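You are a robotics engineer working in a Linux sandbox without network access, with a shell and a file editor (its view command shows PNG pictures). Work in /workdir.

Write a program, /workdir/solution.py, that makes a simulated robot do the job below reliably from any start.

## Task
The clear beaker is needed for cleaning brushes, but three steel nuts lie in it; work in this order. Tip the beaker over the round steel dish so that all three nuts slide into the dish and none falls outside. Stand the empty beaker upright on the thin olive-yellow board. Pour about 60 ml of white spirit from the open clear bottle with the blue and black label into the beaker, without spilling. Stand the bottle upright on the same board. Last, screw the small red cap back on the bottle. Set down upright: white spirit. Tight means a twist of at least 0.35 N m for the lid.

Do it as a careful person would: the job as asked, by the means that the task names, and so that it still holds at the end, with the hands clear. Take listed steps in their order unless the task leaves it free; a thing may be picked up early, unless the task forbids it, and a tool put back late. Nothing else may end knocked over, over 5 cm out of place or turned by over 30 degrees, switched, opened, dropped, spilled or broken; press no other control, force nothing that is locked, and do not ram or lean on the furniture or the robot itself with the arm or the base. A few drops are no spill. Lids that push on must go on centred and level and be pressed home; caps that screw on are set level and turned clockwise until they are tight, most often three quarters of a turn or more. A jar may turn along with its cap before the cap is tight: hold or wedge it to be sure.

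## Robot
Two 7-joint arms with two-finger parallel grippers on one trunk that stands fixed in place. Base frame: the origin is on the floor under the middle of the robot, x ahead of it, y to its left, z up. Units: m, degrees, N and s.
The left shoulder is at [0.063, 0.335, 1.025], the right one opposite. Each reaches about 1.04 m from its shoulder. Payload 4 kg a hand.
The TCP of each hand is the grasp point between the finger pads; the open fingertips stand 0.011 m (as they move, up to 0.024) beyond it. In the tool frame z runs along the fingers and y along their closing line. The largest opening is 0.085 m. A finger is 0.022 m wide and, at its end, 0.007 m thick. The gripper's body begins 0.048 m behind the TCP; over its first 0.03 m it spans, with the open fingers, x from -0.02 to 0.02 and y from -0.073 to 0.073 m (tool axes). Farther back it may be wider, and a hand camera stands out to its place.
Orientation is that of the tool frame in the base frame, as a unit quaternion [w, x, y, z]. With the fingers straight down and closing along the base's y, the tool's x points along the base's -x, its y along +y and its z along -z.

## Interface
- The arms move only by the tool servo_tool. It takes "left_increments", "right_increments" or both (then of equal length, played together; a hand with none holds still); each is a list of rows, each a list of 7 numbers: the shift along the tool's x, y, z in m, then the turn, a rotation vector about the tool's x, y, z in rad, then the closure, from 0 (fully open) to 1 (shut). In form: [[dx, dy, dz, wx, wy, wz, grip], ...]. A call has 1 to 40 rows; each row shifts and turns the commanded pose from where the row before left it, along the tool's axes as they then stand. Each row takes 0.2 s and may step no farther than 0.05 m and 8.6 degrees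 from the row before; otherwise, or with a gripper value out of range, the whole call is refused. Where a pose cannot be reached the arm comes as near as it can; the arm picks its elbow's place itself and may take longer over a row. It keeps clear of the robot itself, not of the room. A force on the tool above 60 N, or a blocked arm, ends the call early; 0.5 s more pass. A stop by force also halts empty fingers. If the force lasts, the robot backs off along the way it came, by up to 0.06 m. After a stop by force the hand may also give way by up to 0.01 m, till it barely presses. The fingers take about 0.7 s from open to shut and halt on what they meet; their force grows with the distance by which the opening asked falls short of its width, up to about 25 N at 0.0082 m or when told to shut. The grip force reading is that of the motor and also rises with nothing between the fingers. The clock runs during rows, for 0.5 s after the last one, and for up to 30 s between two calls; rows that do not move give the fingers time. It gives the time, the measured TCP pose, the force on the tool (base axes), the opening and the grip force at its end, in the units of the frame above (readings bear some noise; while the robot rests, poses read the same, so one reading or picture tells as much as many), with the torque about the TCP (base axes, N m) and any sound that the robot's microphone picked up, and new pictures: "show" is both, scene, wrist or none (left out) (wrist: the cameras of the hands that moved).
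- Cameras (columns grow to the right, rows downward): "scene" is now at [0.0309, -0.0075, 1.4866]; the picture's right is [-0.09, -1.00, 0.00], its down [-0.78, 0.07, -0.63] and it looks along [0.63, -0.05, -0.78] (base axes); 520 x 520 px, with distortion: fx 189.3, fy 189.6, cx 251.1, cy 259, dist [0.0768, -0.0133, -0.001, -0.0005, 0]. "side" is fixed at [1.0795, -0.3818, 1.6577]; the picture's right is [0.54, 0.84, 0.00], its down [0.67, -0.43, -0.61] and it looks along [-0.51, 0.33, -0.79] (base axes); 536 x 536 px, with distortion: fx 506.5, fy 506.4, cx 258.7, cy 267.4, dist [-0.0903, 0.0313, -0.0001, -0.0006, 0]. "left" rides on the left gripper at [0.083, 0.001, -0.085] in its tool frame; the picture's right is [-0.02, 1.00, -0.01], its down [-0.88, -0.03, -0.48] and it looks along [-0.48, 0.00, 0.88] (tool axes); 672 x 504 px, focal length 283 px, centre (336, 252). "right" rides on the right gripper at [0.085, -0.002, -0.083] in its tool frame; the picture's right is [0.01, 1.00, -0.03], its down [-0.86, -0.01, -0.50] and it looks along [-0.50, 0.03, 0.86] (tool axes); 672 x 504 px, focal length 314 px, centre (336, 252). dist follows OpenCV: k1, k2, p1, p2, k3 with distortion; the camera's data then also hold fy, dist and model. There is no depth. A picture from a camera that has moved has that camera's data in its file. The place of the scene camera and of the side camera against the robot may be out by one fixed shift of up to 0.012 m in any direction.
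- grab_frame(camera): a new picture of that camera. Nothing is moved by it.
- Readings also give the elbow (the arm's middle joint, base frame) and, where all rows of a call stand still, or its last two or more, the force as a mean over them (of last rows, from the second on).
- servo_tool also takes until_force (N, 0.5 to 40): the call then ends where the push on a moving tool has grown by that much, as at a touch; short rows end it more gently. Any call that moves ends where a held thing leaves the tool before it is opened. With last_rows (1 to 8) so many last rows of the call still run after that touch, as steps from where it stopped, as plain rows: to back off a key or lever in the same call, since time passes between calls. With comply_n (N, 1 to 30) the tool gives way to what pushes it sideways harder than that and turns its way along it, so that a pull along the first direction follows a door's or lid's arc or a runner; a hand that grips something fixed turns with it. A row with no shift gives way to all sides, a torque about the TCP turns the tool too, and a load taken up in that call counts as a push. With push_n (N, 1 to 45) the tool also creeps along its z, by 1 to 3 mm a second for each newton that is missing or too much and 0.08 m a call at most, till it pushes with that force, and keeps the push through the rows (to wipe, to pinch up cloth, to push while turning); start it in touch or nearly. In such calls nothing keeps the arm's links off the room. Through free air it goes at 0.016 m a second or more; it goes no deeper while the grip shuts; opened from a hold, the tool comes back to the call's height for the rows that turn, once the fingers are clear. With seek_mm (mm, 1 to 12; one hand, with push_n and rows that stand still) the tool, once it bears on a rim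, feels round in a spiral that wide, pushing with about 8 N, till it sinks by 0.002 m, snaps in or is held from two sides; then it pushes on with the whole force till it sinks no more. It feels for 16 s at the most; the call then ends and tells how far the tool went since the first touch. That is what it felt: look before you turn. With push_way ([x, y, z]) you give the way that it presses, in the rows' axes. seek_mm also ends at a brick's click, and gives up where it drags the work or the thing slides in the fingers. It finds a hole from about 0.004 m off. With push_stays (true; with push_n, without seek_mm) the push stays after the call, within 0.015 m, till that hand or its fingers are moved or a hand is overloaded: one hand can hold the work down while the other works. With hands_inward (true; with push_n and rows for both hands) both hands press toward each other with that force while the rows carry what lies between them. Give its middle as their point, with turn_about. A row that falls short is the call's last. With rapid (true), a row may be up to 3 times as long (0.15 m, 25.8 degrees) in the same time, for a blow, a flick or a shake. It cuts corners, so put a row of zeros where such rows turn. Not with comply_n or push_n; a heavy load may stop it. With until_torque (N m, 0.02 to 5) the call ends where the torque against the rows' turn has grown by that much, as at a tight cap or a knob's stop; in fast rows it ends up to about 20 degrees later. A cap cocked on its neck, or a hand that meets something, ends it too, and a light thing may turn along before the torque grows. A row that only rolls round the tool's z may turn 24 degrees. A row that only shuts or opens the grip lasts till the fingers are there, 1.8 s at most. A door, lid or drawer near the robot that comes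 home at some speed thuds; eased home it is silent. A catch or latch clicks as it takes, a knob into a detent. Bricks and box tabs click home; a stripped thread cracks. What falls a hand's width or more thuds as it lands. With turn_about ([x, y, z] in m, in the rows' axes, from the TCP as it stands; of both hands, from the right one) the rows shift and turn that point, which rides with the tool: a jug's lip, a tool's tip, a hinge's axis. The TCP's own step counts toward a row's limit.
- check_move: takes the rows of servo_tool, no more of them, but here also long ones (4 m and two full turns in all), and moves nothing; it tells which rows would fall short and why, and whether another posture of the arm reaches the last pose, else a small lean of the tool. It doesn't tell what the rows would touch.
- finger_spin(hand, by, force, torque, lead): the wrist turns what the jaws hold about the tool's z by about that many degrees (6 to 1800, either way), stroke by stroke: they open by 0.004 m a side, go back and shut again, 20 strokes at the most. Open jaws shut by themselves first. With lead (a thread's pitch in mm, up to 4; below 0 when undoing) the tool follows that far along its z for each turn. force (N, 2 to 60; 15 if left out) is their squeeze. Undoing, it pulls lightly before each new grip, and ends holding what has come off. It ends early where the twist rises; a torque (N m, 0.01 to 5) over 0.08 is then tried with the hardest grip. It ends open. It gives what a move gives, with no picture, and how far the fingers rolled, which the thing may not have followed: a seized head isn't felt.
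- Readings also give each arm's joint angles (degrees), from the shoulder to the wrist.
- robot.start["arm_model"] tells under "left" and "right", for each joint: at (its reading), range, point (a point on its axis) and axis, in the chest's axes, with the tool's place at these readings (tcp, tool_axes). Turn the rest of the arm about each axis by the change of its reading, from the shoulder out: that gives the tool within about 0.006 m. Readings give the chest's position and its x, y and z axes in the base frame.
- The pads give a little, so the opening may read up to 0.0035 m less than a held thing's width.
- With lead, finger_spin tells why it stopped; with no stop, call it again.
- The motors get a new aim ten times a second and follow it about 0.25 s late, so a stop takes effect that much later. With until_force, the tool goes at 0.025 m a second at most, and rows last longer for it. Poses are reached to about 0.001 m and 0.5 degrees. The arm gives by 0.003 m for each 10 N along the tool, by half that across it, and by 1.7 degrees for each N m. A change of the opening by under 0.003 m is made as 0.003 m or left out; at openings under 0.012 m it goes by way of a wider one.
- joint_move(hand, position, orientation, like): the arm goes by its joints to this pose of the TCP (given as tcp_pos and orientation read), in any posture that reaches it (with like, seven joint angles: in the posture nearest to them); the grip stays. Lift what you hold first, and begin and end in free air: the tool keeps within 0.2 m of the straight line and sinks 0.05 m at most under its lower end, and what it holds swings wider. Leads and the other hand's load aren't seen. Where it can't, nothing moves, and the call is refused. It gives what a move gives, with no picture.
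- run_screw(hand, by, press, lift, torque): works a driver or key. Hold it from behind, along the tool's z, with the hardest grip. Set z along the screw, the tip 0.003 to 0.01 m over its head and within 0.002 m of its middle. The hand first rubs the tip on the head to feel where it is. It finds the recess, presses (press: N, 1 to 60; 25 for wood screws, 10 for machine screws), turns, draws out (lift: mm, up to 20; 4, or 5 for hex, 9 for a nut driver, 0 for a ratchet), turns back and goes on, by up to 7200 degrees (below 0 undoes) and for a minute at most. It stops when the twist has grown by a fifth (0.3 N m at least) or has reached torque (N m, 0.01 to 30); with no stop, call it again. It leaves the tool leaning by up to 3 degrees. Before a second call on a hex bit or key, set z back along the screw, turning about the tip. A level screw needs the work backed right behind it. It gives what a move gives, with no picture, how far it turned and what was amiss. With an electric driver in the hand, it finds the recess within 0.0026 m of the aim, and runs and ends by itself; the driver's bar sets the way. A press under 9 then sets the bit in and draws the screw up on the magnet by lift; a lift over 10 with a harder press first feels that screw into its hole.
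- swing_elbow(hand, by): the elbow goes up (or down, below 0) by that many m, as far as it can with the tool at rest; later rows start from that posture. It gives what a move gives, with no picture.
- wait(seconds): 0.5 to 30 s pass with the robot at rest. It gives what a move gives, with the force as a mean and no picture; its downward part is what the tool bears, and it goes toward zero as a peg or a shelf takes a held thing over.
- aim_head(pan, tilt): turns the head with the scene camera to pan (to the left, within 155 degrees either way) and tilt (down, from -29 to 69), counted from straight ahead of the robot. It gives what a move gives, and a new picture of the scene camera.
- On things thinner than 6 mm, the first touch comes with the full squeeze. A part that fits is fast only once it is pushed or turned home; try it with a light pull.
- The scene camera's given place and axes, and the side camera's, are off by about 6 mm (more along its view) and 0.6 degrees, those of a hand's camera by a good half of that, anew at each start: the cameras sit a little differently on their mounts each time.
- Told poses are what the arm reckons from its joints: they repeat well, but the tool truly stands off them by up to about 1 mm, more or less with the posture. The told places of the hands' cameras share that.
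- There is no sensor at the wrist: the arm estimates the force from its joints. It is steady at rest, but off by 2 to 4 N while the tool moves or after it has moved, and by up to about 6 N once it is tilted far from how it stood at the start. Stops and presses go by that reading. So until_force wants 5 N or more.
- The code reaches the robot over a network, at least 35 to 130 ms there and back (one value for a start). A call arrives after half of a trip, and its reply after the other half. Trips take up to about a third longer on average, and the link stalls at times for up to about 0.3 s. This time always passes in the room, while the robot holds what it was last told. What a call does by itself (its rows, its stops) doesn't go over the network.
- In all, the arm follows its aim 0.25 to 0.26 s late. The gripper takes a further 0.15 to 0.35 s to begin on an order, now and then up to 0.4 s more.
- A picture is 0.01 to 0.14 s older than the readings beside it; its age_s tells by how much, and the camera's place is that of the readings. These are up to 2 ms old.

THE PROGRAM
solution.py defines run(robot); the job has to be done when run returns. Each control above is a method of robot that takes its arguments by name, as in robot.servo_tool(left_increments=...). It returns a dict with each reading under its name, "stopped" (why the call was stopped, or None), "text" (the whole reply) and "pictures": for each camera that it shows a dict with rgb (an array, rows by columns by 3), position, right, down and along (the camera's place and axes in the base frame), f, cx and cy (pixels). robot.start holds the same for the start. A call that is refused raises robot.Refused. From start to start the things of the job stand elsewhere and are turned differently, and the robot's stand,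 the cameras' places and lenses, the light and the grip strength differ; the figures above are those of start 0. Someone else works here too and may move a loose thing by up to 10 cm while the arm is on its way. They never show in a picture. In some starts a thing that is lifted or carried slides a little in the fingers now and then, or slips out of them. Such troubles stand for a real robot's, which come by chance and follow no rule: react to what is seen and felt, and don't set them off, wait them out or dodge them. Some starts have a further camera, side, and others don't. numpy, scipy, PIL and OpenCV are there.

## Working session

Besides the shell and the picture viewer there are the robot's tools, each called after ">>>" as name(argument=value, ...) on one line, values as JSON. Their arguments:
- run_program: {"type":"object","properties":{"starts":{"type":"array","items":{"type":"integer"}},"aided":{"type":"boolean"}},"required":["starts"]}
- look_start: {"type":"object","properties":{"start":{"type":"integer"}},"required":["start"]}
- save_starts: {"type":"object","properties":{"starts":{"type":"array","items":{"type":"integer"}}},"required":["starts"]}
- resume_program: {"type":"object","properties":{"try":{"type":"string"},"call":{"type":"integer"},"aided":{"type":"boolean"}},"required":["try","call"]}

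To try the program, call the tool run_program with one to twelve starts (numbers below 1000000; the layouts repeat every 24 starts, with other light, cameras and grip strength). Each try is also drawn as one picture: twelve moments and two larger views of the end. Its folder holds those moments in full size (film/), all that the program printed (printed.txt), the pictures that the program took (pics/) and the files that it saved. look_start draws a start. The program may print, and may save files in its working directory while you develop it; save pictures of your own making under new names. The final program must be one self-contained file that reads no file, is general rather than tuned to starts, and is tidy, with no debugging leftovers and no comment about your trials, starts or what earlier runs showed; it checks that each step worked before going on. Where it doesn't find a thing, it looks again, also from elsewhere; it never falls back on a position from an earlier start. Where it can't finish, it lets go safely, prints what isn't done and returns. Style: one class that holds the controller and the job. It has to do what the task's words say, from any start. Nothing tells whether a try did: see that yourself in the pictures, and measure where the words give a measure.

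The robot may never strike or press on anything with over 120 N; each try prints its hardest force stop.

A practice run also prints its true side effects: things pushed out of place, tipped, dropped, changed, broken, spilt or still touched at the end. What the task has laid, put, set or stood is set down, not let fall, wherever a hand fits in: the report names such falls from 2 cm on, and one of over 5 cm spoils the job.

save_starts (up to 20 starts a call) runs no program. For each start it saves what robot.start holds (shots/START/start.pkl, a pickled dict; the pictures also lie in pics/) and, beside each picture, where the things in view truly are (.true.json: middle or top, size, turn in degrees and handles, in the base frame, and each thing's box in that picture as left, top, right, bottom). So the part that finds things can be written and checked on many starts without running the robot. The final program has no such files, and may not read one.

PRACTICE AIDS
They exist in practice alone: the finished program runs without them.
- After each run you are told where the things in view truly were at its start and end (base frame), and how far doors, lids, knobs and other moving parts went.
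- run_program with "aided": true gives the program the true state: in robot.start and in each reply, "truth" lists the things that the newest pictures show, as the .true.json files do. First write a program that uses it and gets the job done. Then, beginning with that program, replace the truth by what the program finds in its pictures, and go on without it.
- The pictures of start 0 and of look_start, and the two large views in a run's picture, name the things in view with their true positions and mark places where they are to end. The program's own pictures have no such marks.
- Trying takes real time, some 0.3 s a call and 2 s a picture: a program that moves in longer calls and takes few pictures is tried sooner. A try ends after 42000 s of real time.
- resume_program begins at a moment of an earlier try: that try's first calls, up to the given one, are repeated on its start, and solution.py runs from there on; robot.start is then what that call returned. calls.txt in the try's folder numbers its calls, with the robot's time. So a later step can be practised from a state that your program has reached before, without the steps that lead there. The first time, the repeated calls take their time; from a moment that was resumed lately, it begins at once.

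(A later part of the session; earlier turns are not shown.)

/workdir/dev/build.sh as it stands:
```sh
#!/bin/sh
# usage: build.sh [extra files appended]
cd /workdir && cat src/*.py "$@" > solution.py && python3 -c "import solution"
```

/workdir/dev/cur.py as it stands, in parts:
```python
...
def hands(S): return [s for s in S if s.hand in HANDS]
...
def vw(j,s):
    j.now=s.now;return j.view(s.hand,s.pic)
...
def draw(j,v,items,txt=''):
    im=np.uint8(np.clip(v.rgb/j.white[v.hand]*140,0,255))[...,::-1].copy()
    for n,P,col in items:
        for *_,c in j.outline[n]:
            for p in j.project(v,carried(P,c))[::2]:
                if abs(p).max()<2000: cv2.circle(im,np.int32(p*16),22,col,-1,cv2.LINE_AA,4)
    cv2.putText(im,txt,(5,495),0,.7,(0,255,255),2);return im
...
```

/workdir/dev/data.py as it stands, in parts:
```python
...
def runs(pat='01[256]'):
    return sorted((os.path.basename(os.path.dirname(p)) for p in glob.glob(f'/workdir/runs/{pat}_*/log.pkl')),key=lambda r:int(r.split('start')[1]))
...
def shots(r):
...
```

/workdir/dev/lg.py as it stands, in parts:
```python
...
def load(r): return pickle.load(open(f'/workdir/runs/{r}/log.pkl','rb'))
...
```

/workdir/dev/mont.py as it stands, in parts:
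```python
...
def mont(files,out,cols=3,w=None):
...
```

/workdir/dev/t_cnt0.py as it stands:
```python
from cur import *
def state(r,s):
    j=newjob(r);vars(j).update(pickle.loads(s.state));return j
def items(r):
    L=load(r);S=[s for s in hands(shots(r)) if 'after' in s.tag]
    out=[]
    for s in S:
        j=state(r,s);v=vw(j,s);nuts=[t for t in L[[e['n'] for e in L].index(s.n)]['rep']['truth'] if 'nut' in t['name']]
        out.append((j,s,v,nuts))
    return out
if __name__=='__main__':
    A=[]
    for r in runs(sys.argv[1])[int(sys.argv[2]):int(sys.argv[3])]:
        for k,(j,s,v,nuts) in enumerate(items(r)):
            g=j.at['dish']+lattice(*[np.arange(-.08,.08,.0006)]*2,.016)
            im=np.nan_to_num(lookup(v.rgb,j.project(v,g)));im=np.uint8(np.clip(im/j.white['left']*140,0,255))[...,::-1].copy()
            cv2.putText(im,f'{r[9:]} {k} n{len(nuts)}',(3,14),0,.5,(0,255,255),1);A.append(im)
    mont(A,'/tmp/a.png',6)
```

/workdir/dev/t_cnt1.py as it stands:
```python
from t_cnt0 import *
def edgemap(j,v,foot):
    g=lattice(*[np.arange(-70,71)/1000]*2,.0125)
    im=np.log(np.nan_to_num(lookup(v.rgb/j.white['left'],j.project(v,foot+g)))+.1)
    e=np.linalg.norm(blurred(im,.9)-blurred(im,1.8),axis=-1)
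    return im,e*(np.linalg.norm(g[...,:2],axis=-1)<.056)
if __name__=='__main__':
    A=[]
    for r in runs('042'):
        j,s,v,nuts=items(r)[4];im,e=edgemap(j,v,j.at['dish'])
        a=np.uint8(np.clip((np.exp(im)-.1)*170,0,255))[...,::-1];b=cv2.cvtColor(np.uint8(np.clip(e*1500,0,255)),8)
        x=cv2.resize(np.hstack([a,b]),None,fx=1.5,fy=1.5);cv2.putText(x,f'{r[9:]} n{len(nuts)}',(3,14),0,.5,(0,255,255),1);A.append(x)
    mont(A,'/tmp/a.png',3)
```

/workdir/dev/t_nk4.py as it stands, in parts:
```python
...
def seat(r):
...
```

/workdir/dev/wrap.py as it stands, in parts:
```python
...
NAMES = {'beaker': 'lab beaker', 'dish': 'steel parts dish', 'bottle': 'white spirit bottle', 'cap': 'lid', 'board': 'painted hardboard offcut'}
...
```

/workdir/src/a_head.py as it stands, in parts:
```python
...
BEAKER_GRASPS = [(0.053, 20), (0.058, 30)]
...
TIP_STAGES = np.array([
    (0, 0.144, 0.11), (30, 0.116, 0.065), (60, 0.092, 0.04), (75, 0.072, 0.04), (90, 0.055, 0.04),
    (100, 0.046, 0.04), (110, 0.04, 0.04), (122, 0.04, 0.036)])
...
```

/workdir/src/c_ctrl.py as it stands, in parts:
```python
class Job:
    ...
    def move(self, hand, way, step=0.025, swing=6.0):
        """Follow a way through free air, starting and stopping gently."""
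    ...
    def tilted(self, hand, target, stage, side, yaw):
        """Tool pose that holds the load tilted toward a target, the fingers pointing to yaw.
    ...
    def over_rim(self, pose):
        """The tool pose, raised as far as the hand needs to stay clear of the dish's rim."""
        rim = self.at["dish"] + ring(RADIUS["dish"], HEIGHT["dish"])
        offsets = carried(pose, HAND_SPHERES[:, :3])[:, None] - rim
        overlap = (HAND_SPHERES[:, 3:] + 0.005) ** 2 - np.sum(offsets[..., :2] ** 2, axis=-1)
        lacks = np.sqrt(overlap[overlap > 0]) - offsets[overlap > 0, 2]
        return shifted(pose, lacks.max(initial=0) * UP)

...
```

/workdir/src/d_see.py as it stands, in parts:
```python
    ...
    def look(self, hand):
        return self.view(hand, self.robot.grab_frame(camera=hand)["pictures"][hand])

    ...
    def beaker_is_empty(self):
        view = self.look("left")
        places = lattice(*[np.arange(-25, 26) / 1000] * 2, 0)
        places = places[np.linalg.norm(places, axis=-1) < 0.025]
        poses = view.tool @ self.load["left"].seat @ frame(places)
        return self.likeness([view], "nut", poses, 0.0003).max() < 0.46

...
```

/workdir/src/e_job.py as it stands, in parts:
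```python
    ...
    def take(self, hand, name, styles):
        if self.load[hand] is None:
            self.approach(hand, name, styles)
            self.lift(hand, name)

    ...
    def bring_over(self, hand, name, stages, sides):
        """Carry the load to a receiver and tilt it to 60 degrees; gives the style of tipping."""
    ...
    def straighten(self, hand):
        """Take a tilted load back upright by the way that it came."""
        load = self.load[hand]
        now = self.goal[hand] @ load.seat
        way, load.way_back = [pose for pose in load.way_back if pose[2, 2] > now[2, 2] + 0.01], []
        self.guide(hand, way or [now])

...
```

View /tmp/a.png

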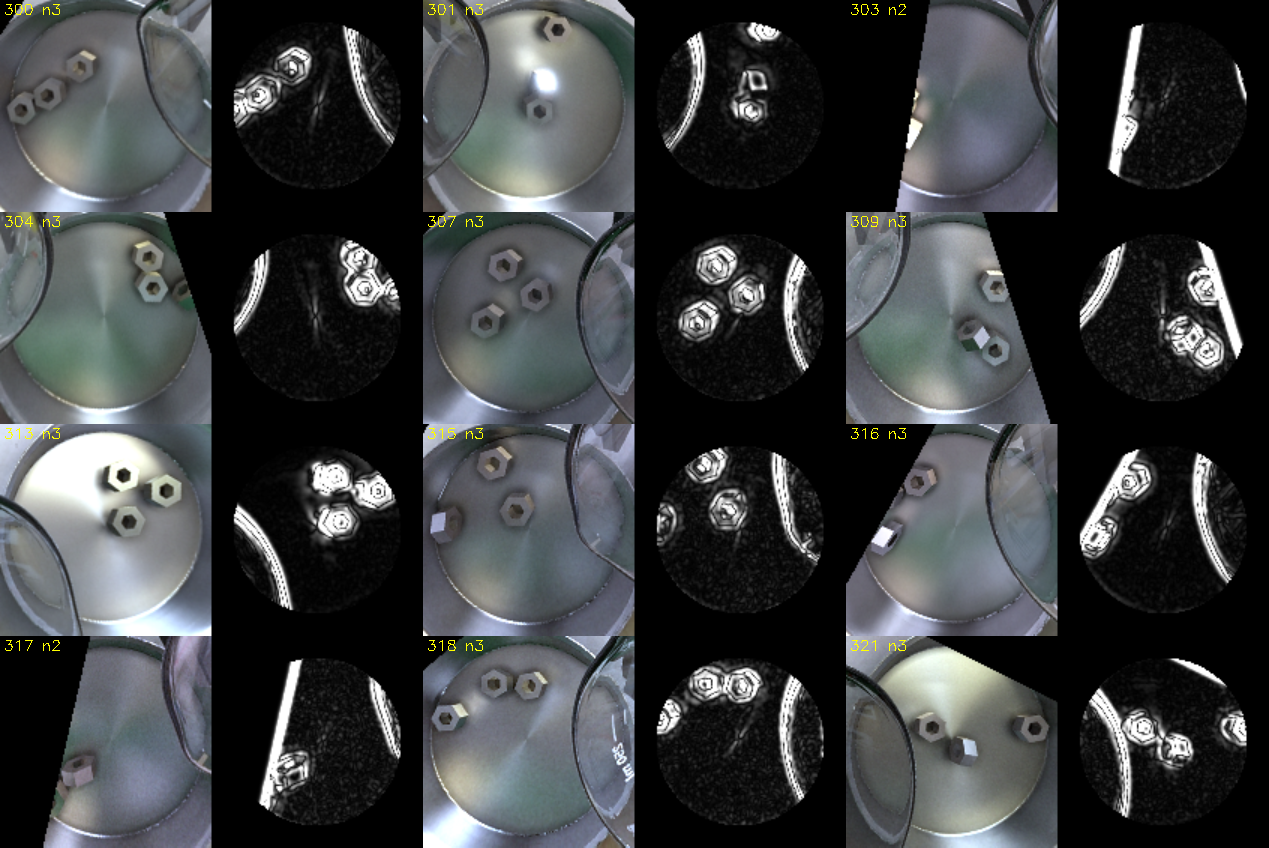

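```bash
cd /workdir && cat > dev/x_tip2.py <<'EOF'

class Tip(Watch):
    DRY = True
    def empty_beaker(self):
        self.take("left", "beaker", BEAKER_GRASPS)
        style = self.bring_over("left", "dish", TIP_STAGES, (40, -40, 50, -50, 60, -60))
        def at(tilt):
            return self.over_rim(self.tilted("left", self.at["dish"], [np.interp(tilt, TIP_STAGES[:, 0], c) for c in TIP_STAGES.T], *style))
        way = [at(t) for t in TIP_STAGES[:, 0]]
        see = self.tilted("left", self.at["dish"], (24, .14, .15), 0, style[1])
        out = []
        for top in (102, 106, 110, 122):
            self.move("left", way[2:5], swing=3)
            self.move("left", [at(t) for t in np.linspace(95, top, 4)], swing=0.9)
            self.move("left", [at(t) for t in np.linspace(top, 95, 4)] + way[4:0:-1] + [see], step=0.02)
            self.after()
            d = np.array(self.robot.T[NAMES['dish']]['centre'])
            out.append(int(sum(np.linalg.norm((c - d)[:2]) < .07 for c in self.robot.nuts)))
            self.move("left", [way[1]])
        print('style', np.round(style), out)
        self.straighten("left")
        if not self.beaker_is_empty():
            raise RuntimeError("a nut is still in the beaker")
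    def after(self):
        self.look('left')
KIND = Tip
EOF
dev/build.sh dev/wrap.py dev/x_tip2.py
```

```text
(no output)
```

>>> run_program(starts=[312,314,319,320,322,323,302,305,306,308,321,311], aided=true)

```text
start 312: the program ran to its end; ended at 370 s after 177 calls; force stops 0; side effects: none; picture: runs/043_start312/film.png
truly, at the start (base frame, m): lab beaker middle [0.609, -0.076, 0.808], turned 63.0 degrees; steel parts dish middle [0.711, 0.217, 0.781], turned -148.0 degrees; painted hardboard offcut middle [0.632, -0.186, 0.762], turned -103.0 degrees; white spirit bottle middle [0.775, -0.398, 0.882], turned 116.0 degrees
truly, at the end (base frame, m): lab beaker middle [0.698, -0.203, 0.812], turned 60.0 degrees; steel parts dish middle [0.711, 0.217, 0.781], turned -148.0 degrees; steel nut middle [0.661, 0.216, 0.778], turned -139.0 degrees; steel nut middle [0.692, 0.252, 0.778], turned -27.0 degrees; steel nut middle [0.721, 0.206, 0.778], turned -68.0 degrees; painted hardboard offcut middle [0.632, -0.187, 0.762], turned -103.0 degrees; white spirit bottle middle [0.564, -0.175, 0.886], turned -17.0 degrees; lid middle [0.564, -0.175, 1.0], turned -74.0 degrees
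truly, parts that move: extractor switch turns from 0 (shut) to 50 (open) degrees: -0 at the start, -0 to -0 on the way, -0 at the end; filter door turns from 0 (shut) to 110 (open) degrees: 0 at the start, 0 to 0 on the way, 0 at the end; dust drawer slides from 0 (shut) to 90 (open) mm: 0 at the start, 0 to 0 on the way, 0 at the end; extractor fan turns from 0 (shut) to 360 (open) degrees: 0 at the start, 0 to 0 on the way, 0 at the end; table crank turns from 0 (shut) to 8000 (open) degrees: -0 at the start, -0 to -0 on the way, -0 at the end
style [40. 20.] [3, 3, 3, 3]
The beaker holds about 0 ml.
Not done: pour 60 ml of white spirit
calls 177 clock 369.5 real 674

start 314: the program ran to its end; ended at 386 s after 183 calls; force stops 0; side effects: none; picture: runs/043_start314/film.png
truly, at the start (base frame, m): lab beaker middle [0.665, 0.081, 0.8], turned 76.0 degrees; steel parts dish middle [0.633, 0.302, 0.774], turned 74.0 degrees; painted hardboard offcut middle [0.611, -0.109, 0.755], turned -67.0 degrees; white spirit bottle middle [0.731, -0.397, 0.874], turned 146.0 degrees; extractor switch middle [0.84, 0.1, 1.042], turned to -0.0 degrees (shut 0.0, open 50.0); lid middle [0.573, -0.333, 0.764], turned -144.0 degrees
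truly, at the end (base frame, m): lab beaker middle [0.671, -0.083, 0.804], turned 66.0 degrees; steel parts dish middle [0.633, 0.302, 0.774], turned 74.0 degrees; steel nut middle [0.585, 0.298, 0.771], turned 163.0 degrees; steel nut middle [0.592, 0.326, 0.771], turned 169.0 degrees; steel nut middle [0.639, 0.301, 0.771], turned 37.0 degrees; painted hardboard offcut middle [0.612, -0.109, 0.755], turned -67.0 degrees; white spirit bottle middle [0.548, -0.13, 0.878], turned 118.0 degrees; lid middle [0.548, -0.13, 0.992], turned 21.0 degrees; filter door middle [0.858, 0.218, 0.954], turned to 0.0 degrees (shut 0.0, open 110.0); extractor switch middle [0.84, 0.1, 1.042], turned to -0.0 degrees (shut 0.0, open 50.0)
truly, parts that move: extractor switch turns from 0 (shut) to 50 (open) degrees: -0 at the start, -0 to -0 on the way, -0 at the end; filter door turns from 0 (shut) to 110 (open) degrees: 0 at the start, 0 to 0 on the way, 0 at the end; extractor fan turns from 0 (shut) to 360 (open) degrees: 0 at the start, 0 to 0 on the way, 0 at the end; dust drawer slides from 0 (shut) to 90 (open) mm: 0 at the start, 0 to 0 on the way, 0 at the end; table crank turns from 0 (shut) to 8000 (open) degrees: -0 at the start, -0 to -0 on the way, -0 at the end
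style [40. 27.] [3, 3, 3, 3]
 seek 151
The beaker holds about 0 ml.
Not done: pour 60 ml of white spirit
calls 183 clock 386.2 real 685

start 319: the program ran to its end; ended at 392 s after 196 calls; force stops 0; side effects: none; picture: runs/043_start319/film.png
truly, at the start (base frame, m): lab beaker middle [0.798, 0.102, 0.8], turned 162.0 degrees; steel parts dish middle [0.668, 0.279, 0.773], turned -178.0 degrees; painted hardboard offcut middle [0.718, -0.181, 0.754], turned 78.0 degrees; white spirit bottle middle [0.743, -0.347, 0.874], turned -53.0 degrees; lid middle [0.6, -0.308, 0.763], turned -144.0 degrees
truly, at the end (base frame, m): lab beaker middle [0.786, -0.197, 0.804], turned 119.0 degrees; steel parts dish middle [0.668, 0.279, 0.773], turned -178.0 degrees; steel nut middle [0.621, 0.285, 0.775], turned 61.0 degrees; steel nut middle [0.671, 0.306, 0.775], turned 127.0 degrees; steel nut middle [0.695, 0.296, 0.771], turned -158.0 degrees; painted hardboard offcut middle [0.718, -0.181, 0.754], turned 78.0 degrees; white spirit bottle middle [0.65, -0.169, 0.878], turned -98.0 degrees; lid middle [0.65, -0.169, 0.992], turned -69.0 degrees; filter door middle [0.918, 0.253, 0.954], turned to 0.0 degrees (shut 0.0, open 110.0)
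truly, parts that move: filter door turns from 0 (shut) to 110 (open) degrees: 0 at the start, 0 to 0 on the way, 0 at the end; extractor switch turns from 0 (shut) to 50 (open) degrees: -0 at the start, -0 to -0 on the way, -0 at the end; extractor fan turns from 0 (shut) to 360 (open) degrees: 0 at the start, 0 to 0 on the way, 0 at the end; dust drawer slides from 0 (shut) to 90 (open) mm: 0 at the start, 0 to 0 on the way, 0 at the end
style [40. 25.] [3, 3, 3, 3]
  SLID bottle 86 40 err [-1. -1. -0.]
Could not pour 60 ml of white spirit: the bottle has slid down to the bench
The beaker holds about 0 ml.
Not done: pour 60 ml of white spirit
calls 196 clock 392.1 real 713

start 320: the program ran to its end; ended at 392 s after 190 calls; force stops 0; side effects: none; picture: runs/043_start320/film.png
truly, at the start (base frame, m): lab beaker middle [0.775, 0.147, 0.8], turned 175.0 degrees; steel parts dish middle [0.697, 0.49, 0.773], turned 154.0 degrees; painted hardboard offcut middle [0.65, -0.096, 0.754], turned 111.0 degrees; white spirit bottle middle [0.747, -0.312, 0.874], turned 23.0 degrees; lid middle [0.61, -0.285, 0.763], turned -65.0 degrees
truly, at the end (base frame, m): lab beaker middle [0.73, -0.083, 0.804], turned 166.0 degrees; steel parts dish middle [0.697, 0.49, 0.773], turned 154.0 degrees; steel nut middle [0.683, 0.494, 0.771], turned -132.0 degrees; steel nut middle [0.685, 0.465, 0.771], turned 167.0 degrees; steel nut middle [0.663, 0.472, 0.771], turned 57.0 degrees; painted hardboard offcut middle [0.651, -0.096, 0.754], turned 111.0 degrees; white spirit bottle middle [0.582, -0.114, 0.878], turned -11.0 degrees; lid middle [0.582, -0.114, 0.992], turned 85.0 degrees; filter door middle [0.888, 0.282, 0.954], turned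 to 0.0 degrees (shut 0.0, open 110.0); extractor switch middle [0.872, 0.164, 1.041], turned to -0.0 degrees (shut 0.0, open 50.0)
truly, parts that move: filter door turns from 0 (shut) to 110 (open) degrees: 0 at the start, 0 to 0 on the way, 0 at the end; extractor switch turns from 0 (shut) to 50 (open) degrees: -0 at the start, -0 to -0 on the way, -0 at the end; extractor fan turns from 0 (shut) to 360 (open) degrees: 0 at the start, 0 to 0 on the way, 0 at the end; dust drawer slides from 0 (shut) to 90 (open) mm: 0 at the start, 0 to 0 on the way, 0 at the end; table crank turns from 0 (shut) to 8000 (open) degrees: -0 at the start, -0 to -0 on the way, -0 at the end; table vice screw turns from -634 (shut) to 2336 (open) degrees: 0 at the start, 0 to 0 on the way, 0 at the end; drill table slides from 0 (shut) to 200 (open) mm: -0 at the start, -0 to -0 on the way, -0 at the end
style [-40. -16.] [3, 3, 3, 3]
  SLID beaker 63 15 err [ 9. -3.  2.]
The beaker holds about 0 ml.
Not done: pour 60 ml of white spirit
calls 190 clock 391.5 real 718

start 322: the program ran to its end; ended at 402 s after 189 calls; force stops 0; side effects: none; picture: runs/043_start322/film.png
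truly, at the start (base frame, m): lab beaker middle [0.819, 0.121, 0.816], turned 86.0 degrees; steel parts dish middle [0.677, 0.452, 0.79], turned -148.0 degrees; painted hardboard offcut middle [0.67, 0.111, 0.771], turned 14.0 degrees; white spirit bottle middle [0.847, -0.236, 0.89], turned -165.0 degrees; lid middle [0.666, -0.259, 0.78], turned -118.0 degrees
truly, at the end (base frame, m): lab beaker middle [0.653, 0.17, 0.82], turned 86.0 degrees; steel parts dish middle [0.677, 0.452, 0.79], turned -148.0 degrees; steel nut middle [0.681, 0.47, 0.787], turned -67.0 degrees; steel nut middle [0.64, 0.448, 0.787], turned -69.0 degrees; painted hardboard offcut middle [0.67, 0.111, 0.771], turned 14.0 degrees; white spirit bottle middle [0.684, 0.051, 0.894], turned -176.0 degrees; lid middle [0.684, 0.051, 1.008], turned -5.0 degrees; filter door middle [0.915, 0.333, 0.97], turned to 0.0 degrees (shut 0.0, open 110.0); extractor switch middle [0.905, 0.214, 1.058], turned to -0.0 degrees (shut 0.0, open 50.0)
truly, parts that move: filter door turns from 0 (shut) to 110 (open) degrees: 0 at the start, 0 to 0 on the way, 0 at the end; extractor switch turns from 0 (shut) to 50 (open) degrees: -0 at the start, -0 to -0 on the way, -0 at the end; dust drawer slides from 0 (shut) to 90 (open) mm: 0 at the start, 0 to 0 on the way, 0 at the end; table crank turns from 0 (shut) to 8000 (open) degrees: -0 at the start, -0 to -0 on the way, -0 at the end; extractor fan turns from 0 (shut) to 360 (open) degrees: 0 at the start, 0 to 0 on the way, 0 at the end
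style [40. 41.] [3, 3, 3, 3]
  REFUSED 138 joint_move it found no way there; nothing moved
The beaker holds about 0 ml.
Not done: pour 60 ml of white spirit
calls 189 clock 402.1 real 746

start 323: the program ran to its end; ended at 399 s after 184 calls; force stops 0; side effects: none; picture: runs/043_start323/film.png
truly, at the start (base frame, m): lab beaker middle [0.714, 0.087, 0.81], turned 21.0 degrees; steel parts dish middle [0.772, 0.34, 0.784], turned -151.0 degrees; painted hardboard offcut middle [0.726, -0.127, 0.764], turned 64.0 degrees; white spirit bottle middle [0.785, -0.368, 0.884], turned -21.0 degrees
truly, at the end (base frame, m): lab beaker middle [0.798, -0.168, 0.814], turned 11.0 degrees; steel parts dish middle [0.772, 0.34, 0.784], turned -151.0 degrees; steel nut middle [0.723, 0.356, 0.78], turned -177.0 degrees; steel nut middle [0.774, 0.361, 0.78], turned 14.0 degrees; painted hardboard offcut middle [0.726, -0.127, 0.764], turned 65.0 degrees; white spirit bottle middle [0.671, -0.097, 0.888], turned -52.0 degrees; lid middle [0.671, -0.097, 1.002], turned 45.0 degrees
truly, parts that move: extractor switch turns from 0 (shut) to 50 (open) degrees: -0 at the start, -0 to -0 on the way, -0 at the end; filter door turns from 0 (shut) to 110 (open) degrees: 0 at the start, 0 to 0 on the way, 0 at the end; dust drawer slides from 0 (shut) to 90 (open) mm: 0 at the start, 0 to 0 on the way, 0 at the end; table crank turns from 0 (shut) to 8000 (open) degrees: -0 at the start, -0 to -0 on the way, -0 at the end; extractor fan turns from 0 (shut) to 360 (open) degrees: 0 at the start, 0 to 0 on the way, 0 at the end
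style [40. 30.] [0, 0, 3, 3]
  SLID beaker 56 12 err [ 5.  1. -0.]
 seek 152
The beaker holds about 0 ml.
Not done: pour 60 ml of white spirit
calls 184 clock 398.6 real 782

start 302: the program ran to its end; ended at 369 s after 182 calls; force stops 0; side effects: none; picture: runs/043_start302/film.png
truly, at the start (base frame, m): lab beaker middle [0.626, 0.095, 0.815], turned -134.0 degrees; steel parts dish middle [0.602, 0.371, 0.789], turned 137.0 degrees; painted hardboard offcut middle [0.603, -0.105, 0.77], turned -120.0 degrees; white spirit bottle middle [0.764, -0.285, 0.889], turned 64.0 degrees; extractor switch middle [0.846, 0.169, 1.057], turned to -0.0 degrees (shut 0.0, open 50.0)
truly, at the end (base frame, m): lab beaker middle [0.671, -0.147, 0.819], turned -141.0 degrees; steel parts dish middle [0.602, 0.371, 0.789], turned 137.0 degrees; steel nut middle [0.599, 0.389, 0.786], turned 112.0 degrees; steel nut middle [0.589, 0.349, 0.786], turned 20.0 degrees; steel nut middle [0.556, 0.377, 0.79], turned -151.0 degrees; painted hardboard offcut middle [0.604, -0.105, 0.77], turned -120.0 degrees; white spirit bottle middle [0.54, -0.071, 0.893], turned 6.0 degrees; lid middle [0.54, -0.071, 1.007], turned 17.0 degrees; filter door middle [0.864, 0.287, 0.969], turned to 0.0 degrees (shut 0.0, open 110.0); extractor switch middle [0.846, 0.169, 1.057], turned to -0.0 degrees (shut 0.0, open 50.0)
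truly, parts that move: extractor switch turns from 0 (shut) to 50 (open) degrees: -0 at the start, -0 to -0 on the way, -0 at the end; filter door turns from 0 (shut) to 110 (open) degrees: 0 at the start, 0 to 0 on the way, 0 at the end; extractor fan turns from 0 (shut) to 360 (open) degrees: 0 at the start, 0 to 0 on the way, 0 at the end; dust drawer slides from 0 (shut) to 90 (open) mm: 0 at the start, 0 to 0 on the way, 0 at the end; table crank turns from 0 (shut) to 8000 (open) degrees: -0 at the start, -0 to -0 on the way, -0 at the end
style [40. 34.] [0, 3, 3, 3]
  SLID bottle 115 13 err [-2.  0. 10.]
  OFF bottle 127 [ 2. -0. -7.] 0
  OFF bottle 132 [ 2. -0. -7.] 0
The beaker holds about 0 ml.
Not done: pour 60 ml of white spirit
calls 182 clock 368.5 real 678

start 305: the program ran to its end; ended at 397 s after 187 calls; force stops 0; side effects: none; picture: runs/043_start305/film.png
truly, at the start (base frame, m): lab beaker middle [0.613, 0.01, 0.811], turned -105.0 degrees; steel parts dish middle [0.695, 0.306, 0.784], turned -114.0 degrees; painted hardboard offcut middle [0.775, -0.183, 0.765], turned 162.0 degrees; white spirit bottle middle [0.798, -0.416, 0.885], turned 56.0 degrees
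truly, at the end (base frame, m): lab beaker middle [0.793, -0.124, 0.815], turned -100.0 degrees; steel parts dish middle [0.695, 0.306, 0.784], turned -114.0 degrees; steel nut middle [0.667, 0.319, 0.785], turned -174.0 degrees; steel nut middle [0.656, 0.275, 0.781], turned -77.0 degrees; steel nut middle [0.696, 0.339, 0.785], turned 157.0 degrees; painted hardboard offcut middle [0.775, -0.183, 0.765], turned 162.0 degrees; white spirit bottle middle [0.76, -0.242, 0.889], turned -48.0 degrees; lid middle [0.76, -0.242, 1.003], turned -68.0 degrees
truly, parts that move: extractor switch turns from 0 (shut) to 50 (open) degrees: -0 at the start, -0 to -0 on the way, -0 at the end; filter door turns from 0 (shut) to 110 (open) degrees: 0 at the start, 0 to 0 on the way, 0 at the end; dust drawer slides from 0 (shut) to 90 (open) mm: 0 at the start, 0 to 0 on the way, 0 at the end; table crank turns from 0 (shut) to 8000 (open) degrees: -0 at the start, -0 to -0 on the way, -0 at the end; extractor fan turns from 0 (shut) to 360 (open) degrees: 0 at the start, 0 to 0 on the way, 0 at the end
style [40. 28.] [0, 3, 3, 3]
  REFUSED 183 joint_move it found no way there; nothing moved
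The beaker holds about 0 ml.
Not done: pour 60 ml of white spirit
calls 187 clock 396.3 real 715

start 306: the program ran to its end; ended at 377 s after 183 calls; force stops 0; side effects: none; picture: runs/043_start306/film.png
truly, at the start (base frame, m): lab beaker middle [0.599, 0.159, 0.802], turned 118.0 degrees; steel parts dish middle [0.617, 0.515, 0.775], turned 1.0 degrees; painted hardboard offcut middle [0.663, -0.05, 0.756], turned -47.0 degrees; white spirit bottle middle [0.825, -0.239, 0.876], turned 55.0 degrees
truly, at the end (base frame, m): lab beaker middle [0.714, -0.008, 0.805], turned 138.0 degrees; steel parts dish middle [0.617, 0.515, 0.775], turned 1.0 degrees; steel nut middle [0.605, 0.537, 0.777], turned -142.0 degrees; steel nut middle [0.598, 0.516, 0.772], turned -162.0 degrees; steel nut middle [0.58, 0.506, 0.772], turned -39.0 degrees; painted hardboard offcut middle [0.663, -0.05, 0.756], turned -47.0 degrees; white spirit bottle middle [0.612, -0.095, 0.879], turned 3.0 degrees; lid middle [0.612, -0.095, 0.993], turned 37.0 degrees; extractor switch middle [0.877, 0.229, 1.043], turned to -0.0 degrees (shut 0.0, open 50.0); filter door middle [0.883, 0.349, 0.956], turned to 0.0 degrees (shut 0.0, open 110.0)
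truly, parts that move: extractor switch turns from 0 (shut) to 50 (open) degrees: -0 at the start, -0 to -0 on the way, -0 at the end; filter door turns from 0 (shut) to 110 (open) degrees: 0 at the start, 0 to 0 on the way, 0 at the end; dust drawer slides from 0 (shut) to 90 (open) mm: 0 at the start, 0 to 0 on the way, 0 at the end; table crank turns from 0 (shut) to 8000 (open) degrees: -0 at the start, -0 to -0 on the way, -0 at the end; extractor fan turns from 0 (shut) to 360 (open) degrees: 0 at the start, 0 to 0 on the way, 0 at the end
style [40. 48.] [0, 0, 3, 3]
 seek 152
The beaker holds about 0 ml.
Not done: pour 60 ml of white spirit
calls 183 clock 377.1 real 745

start 308: the program ran to its end; ended at 379 s after 179 calls; force stops 0; side effects: none; picture: runs/043_start308/film.png
truly, at the start (base frame, m): lab beaker middle [0.715, 0.092, 0.798], turned -109.0 degrees; steel parts dish middle [0.646, 0.333, 0.772], turned -3.0 degrees; painted hardboard offcut middle [0.68, -0.113, 0.753], turned 107.0 degrees; white spirit bottle middle [0.745, -0.354, 0.872], turned 88.0 degrees; extractor switch middle [0.889, 0.098, 1.04], turned to -0.0 degrees (shut 0.0, open 50.0)
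truly, at the end (base frame, m): lab beaker middle [0.744, -0.094, 0.802], turned -121.0 degrees; steel parts dish middle [0.646, 0.333, 0.772], turned -3.0 degrees; steel nut middle [0.646, 0.357, 0.769], turned 79.0 degrees; steel nut middle [0.626, 0.321, 0.769], turned 87.0 degrees; steel nut middle [0.614, 0.336, 0.769], turned 139.0 degrees; painted hardboard offcut middle [0.68, -0.113, 0.753], turned 107.0 degrees; white spirit bottle middle [0.612, -0.126, 0.876], turned -27.0 degrees; lid middle [0.612, -0.126, 0.99], turned -43.0 degrees
truly, parts that move: extractor switch turns from 0 (shut) to 50 (open) degrees: -0 at the start, -0 to -0 on the way, -0 at the end; filter door turns from 0 (shut) to 110 (open) degrees: 0 at the start, 0 to 0 on the way, 0 at the end; extractor fan turns from 0 (shut) to 360 (open) degrees: 0 at the start, 0 to 0 on the way, 0 at the end; dust drawer slides from 0 (shut) to 90 (open) mm: 0 at the start, 0 to 0 on the way, 0 at the end; table crank turns from 0 (shut) to 8000 (open) degrees: -0 at the start, -0 to -0 on the way, -0 at the end
style [40. 30.] [3, 3, 3, 3]
 seek 146
The beaker holds about 0 ml.
Not done: pour 60 ml of white spirit
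calls 179 clock 378.3 real 670

start 321: the program ran to its end; ended at 389 s after 186 calls; force stops 0; side effects: none; picture: runs/043_start321/film.png
truly, at the start (base frame, m): lab beaker middle [0.611, 0.084, 0.802], turned -43.0 degrees; steel parts dish middle [0.738, 0.358, 0.775], turned 90.0 degrees; painted hardboard offcut middle [0.74, -0.139, 0.756], turned -136.0 degrees; white spirit bottle middle [0.784, -0.374, 0.876], turned 142.0 degrees
truly, at the end (base frame, m): lab beaker middle [0.784, -0.188, 0.806], turned -10.0 degrees; steel parts dish middle [0.738, 0.358, 0.775], turned 90.0 degrees; steel nut middle [0.697, 0.355, 0.772], turned 49.0 degrees; steel nut middle [0.73, 0.405, 0.772], turned 67.0 degrees; steel nut middle [0.729, 0.384, 0.772], turned 37.0 degrees; painted hardboard offcut middle [0.74, -0.138, 0.756], turned -136.0 degrees; white spirit bottle middle [0.69, -0.088, 0.88], turned 117.0 degrees; lid middle [0.69, -0.088, 0.994], turned 89.0 degrees
truly, parts that move: extractor switch turns from 0 (shut) to 50 (open) degrees: -0 at the start, -0 to -0 on the way, -0 at the end; filter door turns from 0 (shut) to 110 (open) degrees: 0 at the start, 0 to 0 on the way, 0 at the end; dust drawer slides from 0 (shut) to 90 (open) mm: 0 at the start, 0 to 0 on the way, 0 at the end; extractor fan turns from 0 (shut) to 360 (open) degrees: 0 at the start, 0 to 0 on the way, 0 at the end; table crank turns from 0 (shut) to 8000 (open) degrees: -0 at the start, -0 to -0 on the way, -0 at the end
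style [40. 32.] [3, 3, 3, 3]
  SLID beaker 55 13 err [-2. -2.  0.]
  STOP 173 t/cap_bottle/screw_cap/twist/servo/servo 358.8 row 5 (right hand): the torque grew by the amount asked; the commanded pose is now the me
The beaker holds about 0 ml.
Not done: pour 60 ml of white spirit
calls 186 clock 388.5 real 696

start 311: the program ran to its end; ended at 367 s after 179 calls; force stops 0; side effects: none; picture: runs/043_start311/film.png
truly, at the start (base frame, m): lab beaker middle [0.676, 0.093, 0.814], turned -164.0 degrees; steel parts dish middle [0.678, 0.349, 0.788], turned 149.0 degrees; painted hardboard offcut middle [0.621, -0.09, 0.769], turned 126.0 degrees; white spirit bottle middle [0.818, -0.298, 0.888], turned 168.0 degrees; lid middle [0.611, -0.256, 0.778], turned -74.0 degrees
truly, at the end (base frame, m): lab beaker middle [0.676, -0.051, 0.818], turned -174.0 degrees; steel parts dish middle [0.678, 0.349, 0.788], turned 149.0 degrees; steel nut middle [0.686, 0.388, 0.785], turned 170.0 degrees; steel nut middle [0.669, 0.359, 0.785], turned -161.0 degrees; steel nut middle [0.668, 0.378, 0.785], turned 156.0 degrees; painted hardboard offcut middle [0.621, -0.09, 0.768], turned 126.0 degrees; white spirit bottle middle [0.56, -0.12, 0.892], turned 115.0 degrees; lid middle [0.56, -0.12, 1.006], turned 69.0 degrees; filter door middle [0.829, 0.333, 0.968], turned to 0.0 degrees (shut 0.0, open 110.0); extractor switch middle [0.826, 0.213, 1.056], turned to -0.0 degrees (shut 0.0, open 50.0); filter cartridge middle [0.889, 0.331, 0.949], turned -84.0 degrees; dust drawer middle [0.868, 0.329, 0.839], slid to 0.0 (shut 0.0, open 0.09)
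truly, parts that move: filter door turns from 0 (shut) to 110 (open) degrees: 0 at the start, 0 to 0 on the way, 0 at the end; extractor switch turns from 0 (shut) to 50 (open) degrees: -0 at the start, -0 to -0 on the way, -0 at the end; dust drawer slides from 0 (shut) to 90 (open) mm: 0 at the start, 0 to 0 on the way, 0 at the end; extractor fan turns from 0 (shut) to 360 (open) degrees: 0 at the start, 0 to 0 on the way, 0 at the end; table crank turns from 0 (shut) to 8000 (open) degrees: -0 at the start, -0 to -0 on the way, -0 at the end
style [ 50. -39.] [3, 3, 3, 3]
The beaker holds about 0 ml.
Not done: pour 60 ml of white spirit
calls 179 clock 366.6 real 619
```

```bash
cd /workdir/dev && cat > t_sl9.py <<'EOF'
from t_cnt0 import *
np.set_printoptions(precision=0,suppress=True,linewidth=200)
A=[]
for r,n in (('043_start320',63),('043_start323',56),('043_start321',55)):
    S=[s for s in hands(shots(r)) if 'check_load' in s.tag and s.hand=='left']
    for s in S:
        j=state(r,s);L=j.load['left'];t=s.T.get('beaker')
        if L is None or t is None: continue
        v=vw(j,s);c=np.linalg.inv(v.tool)@np.append(t['centre'],1);b=L.seat@[0,0,.0475,1]
        print(r[9:],s.n,s.tag.split('/')[-4],'true',c[:3]*1e3,'belief',b[:3]*1e3,'tilt',t['tilt'],round(np.degrees(np.arccos((v.tool@L.seat)[2,2]))),'w',s.now['left_grip_width'])
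        if s.n==n: A.append(draw(j,v,[('beaker',v.tool@L.seat,(0,0,255))],f'{r} {n}'))
mont(A,'/tmp/a.png',3,500)
EOF
python3 t_sl9.py
```

```text
320 23 guide true [-3.  1.  2.] belief [-5. -0.  2.] tilt 0 0 w 0.0683
320 26 guide true [-3.  1.  3.] belief [-5. -0.  2.] tilt 0 0 w 0.0683
320 28 guide true [-3.  0.  3.] belief [-5. -0.  2.] tilt 0 0 w 0.0683
320 30 guide true [-4.  0.  3.] belief [-5. -0.  2.] tilt 0 0 w 0.0683
320 32 guide true [-3.  0.  2.] belief [-5. -0.  2.] tilt 0 0 w 0.0675
320 34 guide true [-3. -1.  2.] belief [-5. -0.  2.] tilt 0 0 w 0.0675
320 36 guide true [-3.  0.  2.] belief [-5. -0.  2.] tilt 0 0 w 0.0675
320 39 guide true [-4. -1.  2.] belief [-5. -0.  2.] tilt 60 60 w 0.0675
320 63 guide true [-16.  -0.  10.] belief [-21.  -0.   1.] tilt 12 0 w 0.0675
320 67 guide true [-16.  -0.   9.] belief [-21.  -0.   1.] tilt 12 0 w 0.0675
320 69 guide true [-16.   1.   9.] belief [-21.  -0.   1.] tilt 12 0 w 0.0675
320 71 guide true [-15.  -0.   9.] belief [-21.  -0.   1.] tilt 12 0 w 0.0675
320 73 guide true [-16.   0.   9.] belief [-21.  -0.   1.] tilt 12 0 w 0.0675
320 75 guide true [-15.   0.   9.] belief [-21.  -0.   1.] tilt 12 0 w 0.0675
320 77 guide true [-16.  -0.   9.] belief [-21.  -0.   1.] tilt 12 0 w 0.0675
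320 79 guide true [-15.   0.   9.] belief [-21.  -0.   1.] tilt 12 0 w 0.0675
320 81 guide true [-16.   0.   8.] belief [-21.  -0.   1.] tilt 12 0 w 0.0675/workdir/dev/t_sl9.py:10: RuntimeWarning: invalid value encountered in arccos
  print(r[9:],s.n,s.tag.split('/')[-4],'true',c[:3]*1e3,'belief',b[:3]*1e3,'tilt',t['tilt'],round(np.degrees(np.arccos((v.tool@L.seat)[2,2]))),'w',s.now['left_grip_width'])
Traceback (most recent call last):
  File "/workdir/dev/t_sl9.py", line 10, in <module>
    print(r[9:],s.n,s.tag.split('/')[-4],'true',c[:3]*1e3,'belief',b[:3]*1e3,'tilt',t['tilt'],round(np.degrees(np.arccos((v.tool@L.seat)[2,2]))),'w',s.now['left_grip_width'])
                                                                                              ~~~~~^^^^^^^^^^^^^^^^^^^^^^^^^^^^^^^^^^^^^^^^^^^^^
ValueError: cannot convert float NaN to integer
```

View /tmp/a.png

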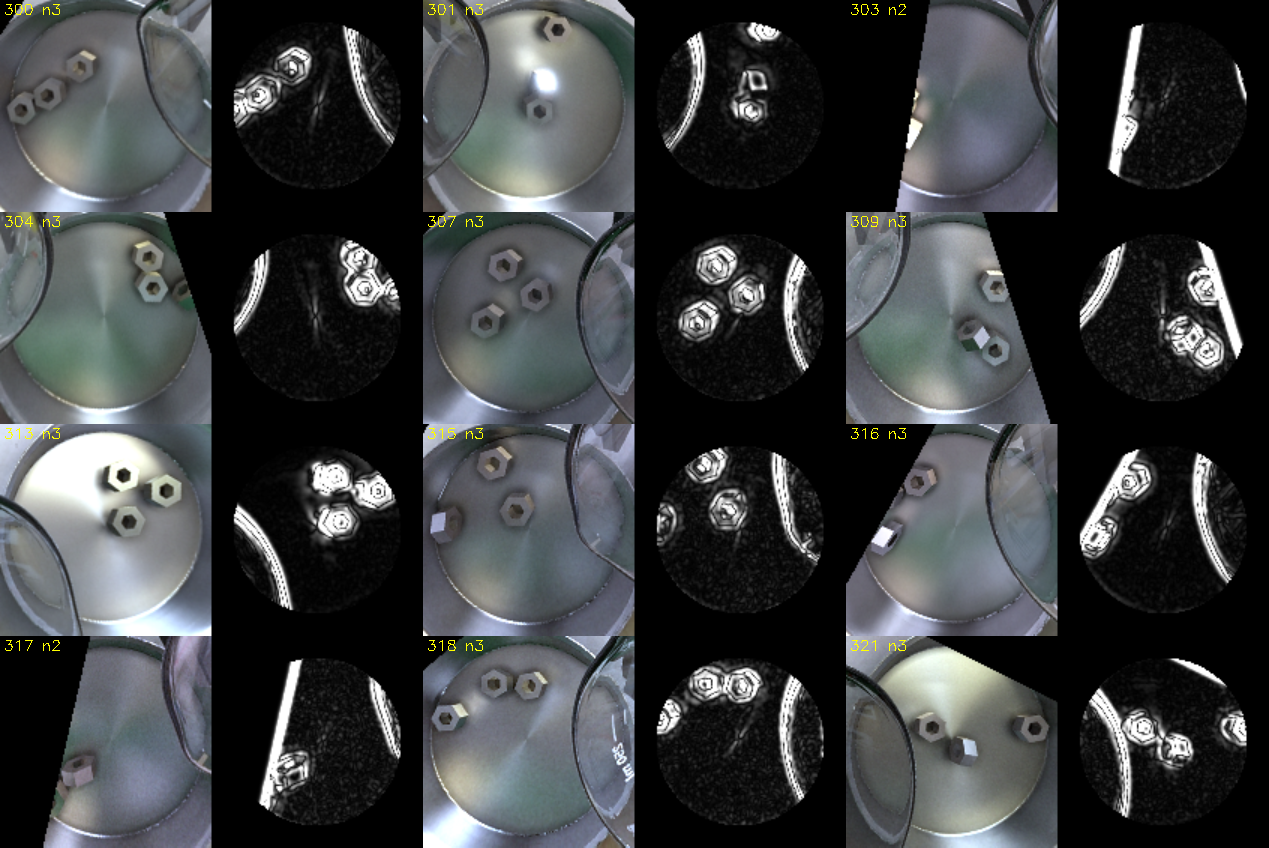

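```bash
cd /workdir/dev && cat > t_sl9.py <<'EOF'
from t_cnt0 import *
np.set_printoptions(precision=0,suppress=True,linewidth=200)
for r in ('043_start320','043_start323','043_start321'):
    L=load(r);out=r[9:]
    for s in [s for s in hands(shots(r)) if ('check_load' in s.tag and 'empty_b' in s.tag or 'after' in s.tag) and s.hand=='left'][-6:]:
        j=state(r,s);t=s.T.get('beaker')
        if t is None: continue
        v=vw(j,s);c=np.linalg.inv(v.tool)@np.append(t['centre'],1)
        out+=f" {s.n}:{c[:3]*1e3}"
    print(out,'tilt',t['tilt'])
    print('   F',[(e['n'],round(float(np.linalg.norm(e['rep']['left_ft_force'])))) for e in L if 'empty_beaker/move' in e['tag']])
EOF
python3 t_sl9.py
cat > t_cnt2.py <<'EOF'
from t_cnt1 import *
A=[]
for r in runs('043'):
    for j,s,v,nuts in items(r)[3:]+[x for x in items(r)[:1] if r[-3:] in('323','302','306')]:
        im,e=edgemap(j,v,j.at['dish'])
        a=np.uint8(np.clip((np.exp(im)-.1)*170,0,255))[...,::-1];b=cv2.cvtColor(np.uint8(np.clip(e*1500,0,255)),8)
        x=cv2.resize(np.hstack([a,b]),None,fx=1.5,fy=1.5);cv2.putText(x,f'{r[9:]} n{len(nuts)}',(3,14),0,.5,(0,255,255),1);A.append(x)
mont(A,'/tmp/a.png',3)
EOF
python3 t_cnt2.py
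```

```text
320 39:[-4. -1.  2.] 44:[-4. -0.  2.] 49:[-4. -0.  2.] 54:[-16.   0.   9.] 60:[-16.   0.   9.] 63:[-16.  -0.  10.] tilt 12
   F [(41, 3), (42, 3), (43, 3), (45, 1), (46, 2), (47, 2), (48, 4), (50, 2), (51, 2), (52, 3), (53, 2), (55, 2), (56, 0), (57, 2), (58, 3), (59, 3), (61, 1)]
323 32:[-8.  1. -1.] 37:[-9.  1. -0.] 42:[-9.  1.  1.] 47:[-18.   2.   5.] 53:[-19.   1.   7.] 56:[-19.   1.   7.] tilt 9
   F [(34, 3), (35, 2), (36, 1), (38, 3), (39, 1), (40, 1), (41, 2), (43, 1), (44, 2), (45, 2), (46, 1), (48, 2), (49, 1), (50, 3), (51, 3), (52, 1), (54, 2)]
321 31:[-5.  0. -2.] 36:[-6. -0. -1.] 41:[-5. -0. -1.] 46:[-5.  1. -1.] 52:[-11.  -0.   3.] 55:[-18.   1.   3.] tilt 3
   F [(33, 1), (34, 1), (35, 1), (37, 2), (38, 2), (39, 2), (40, 1), (42, 2), (43, 2), (44, 1), (45, 2), (47, 1), (48, 0), (49, 1), (50, 1), (51, 1), (53, 2)]
```

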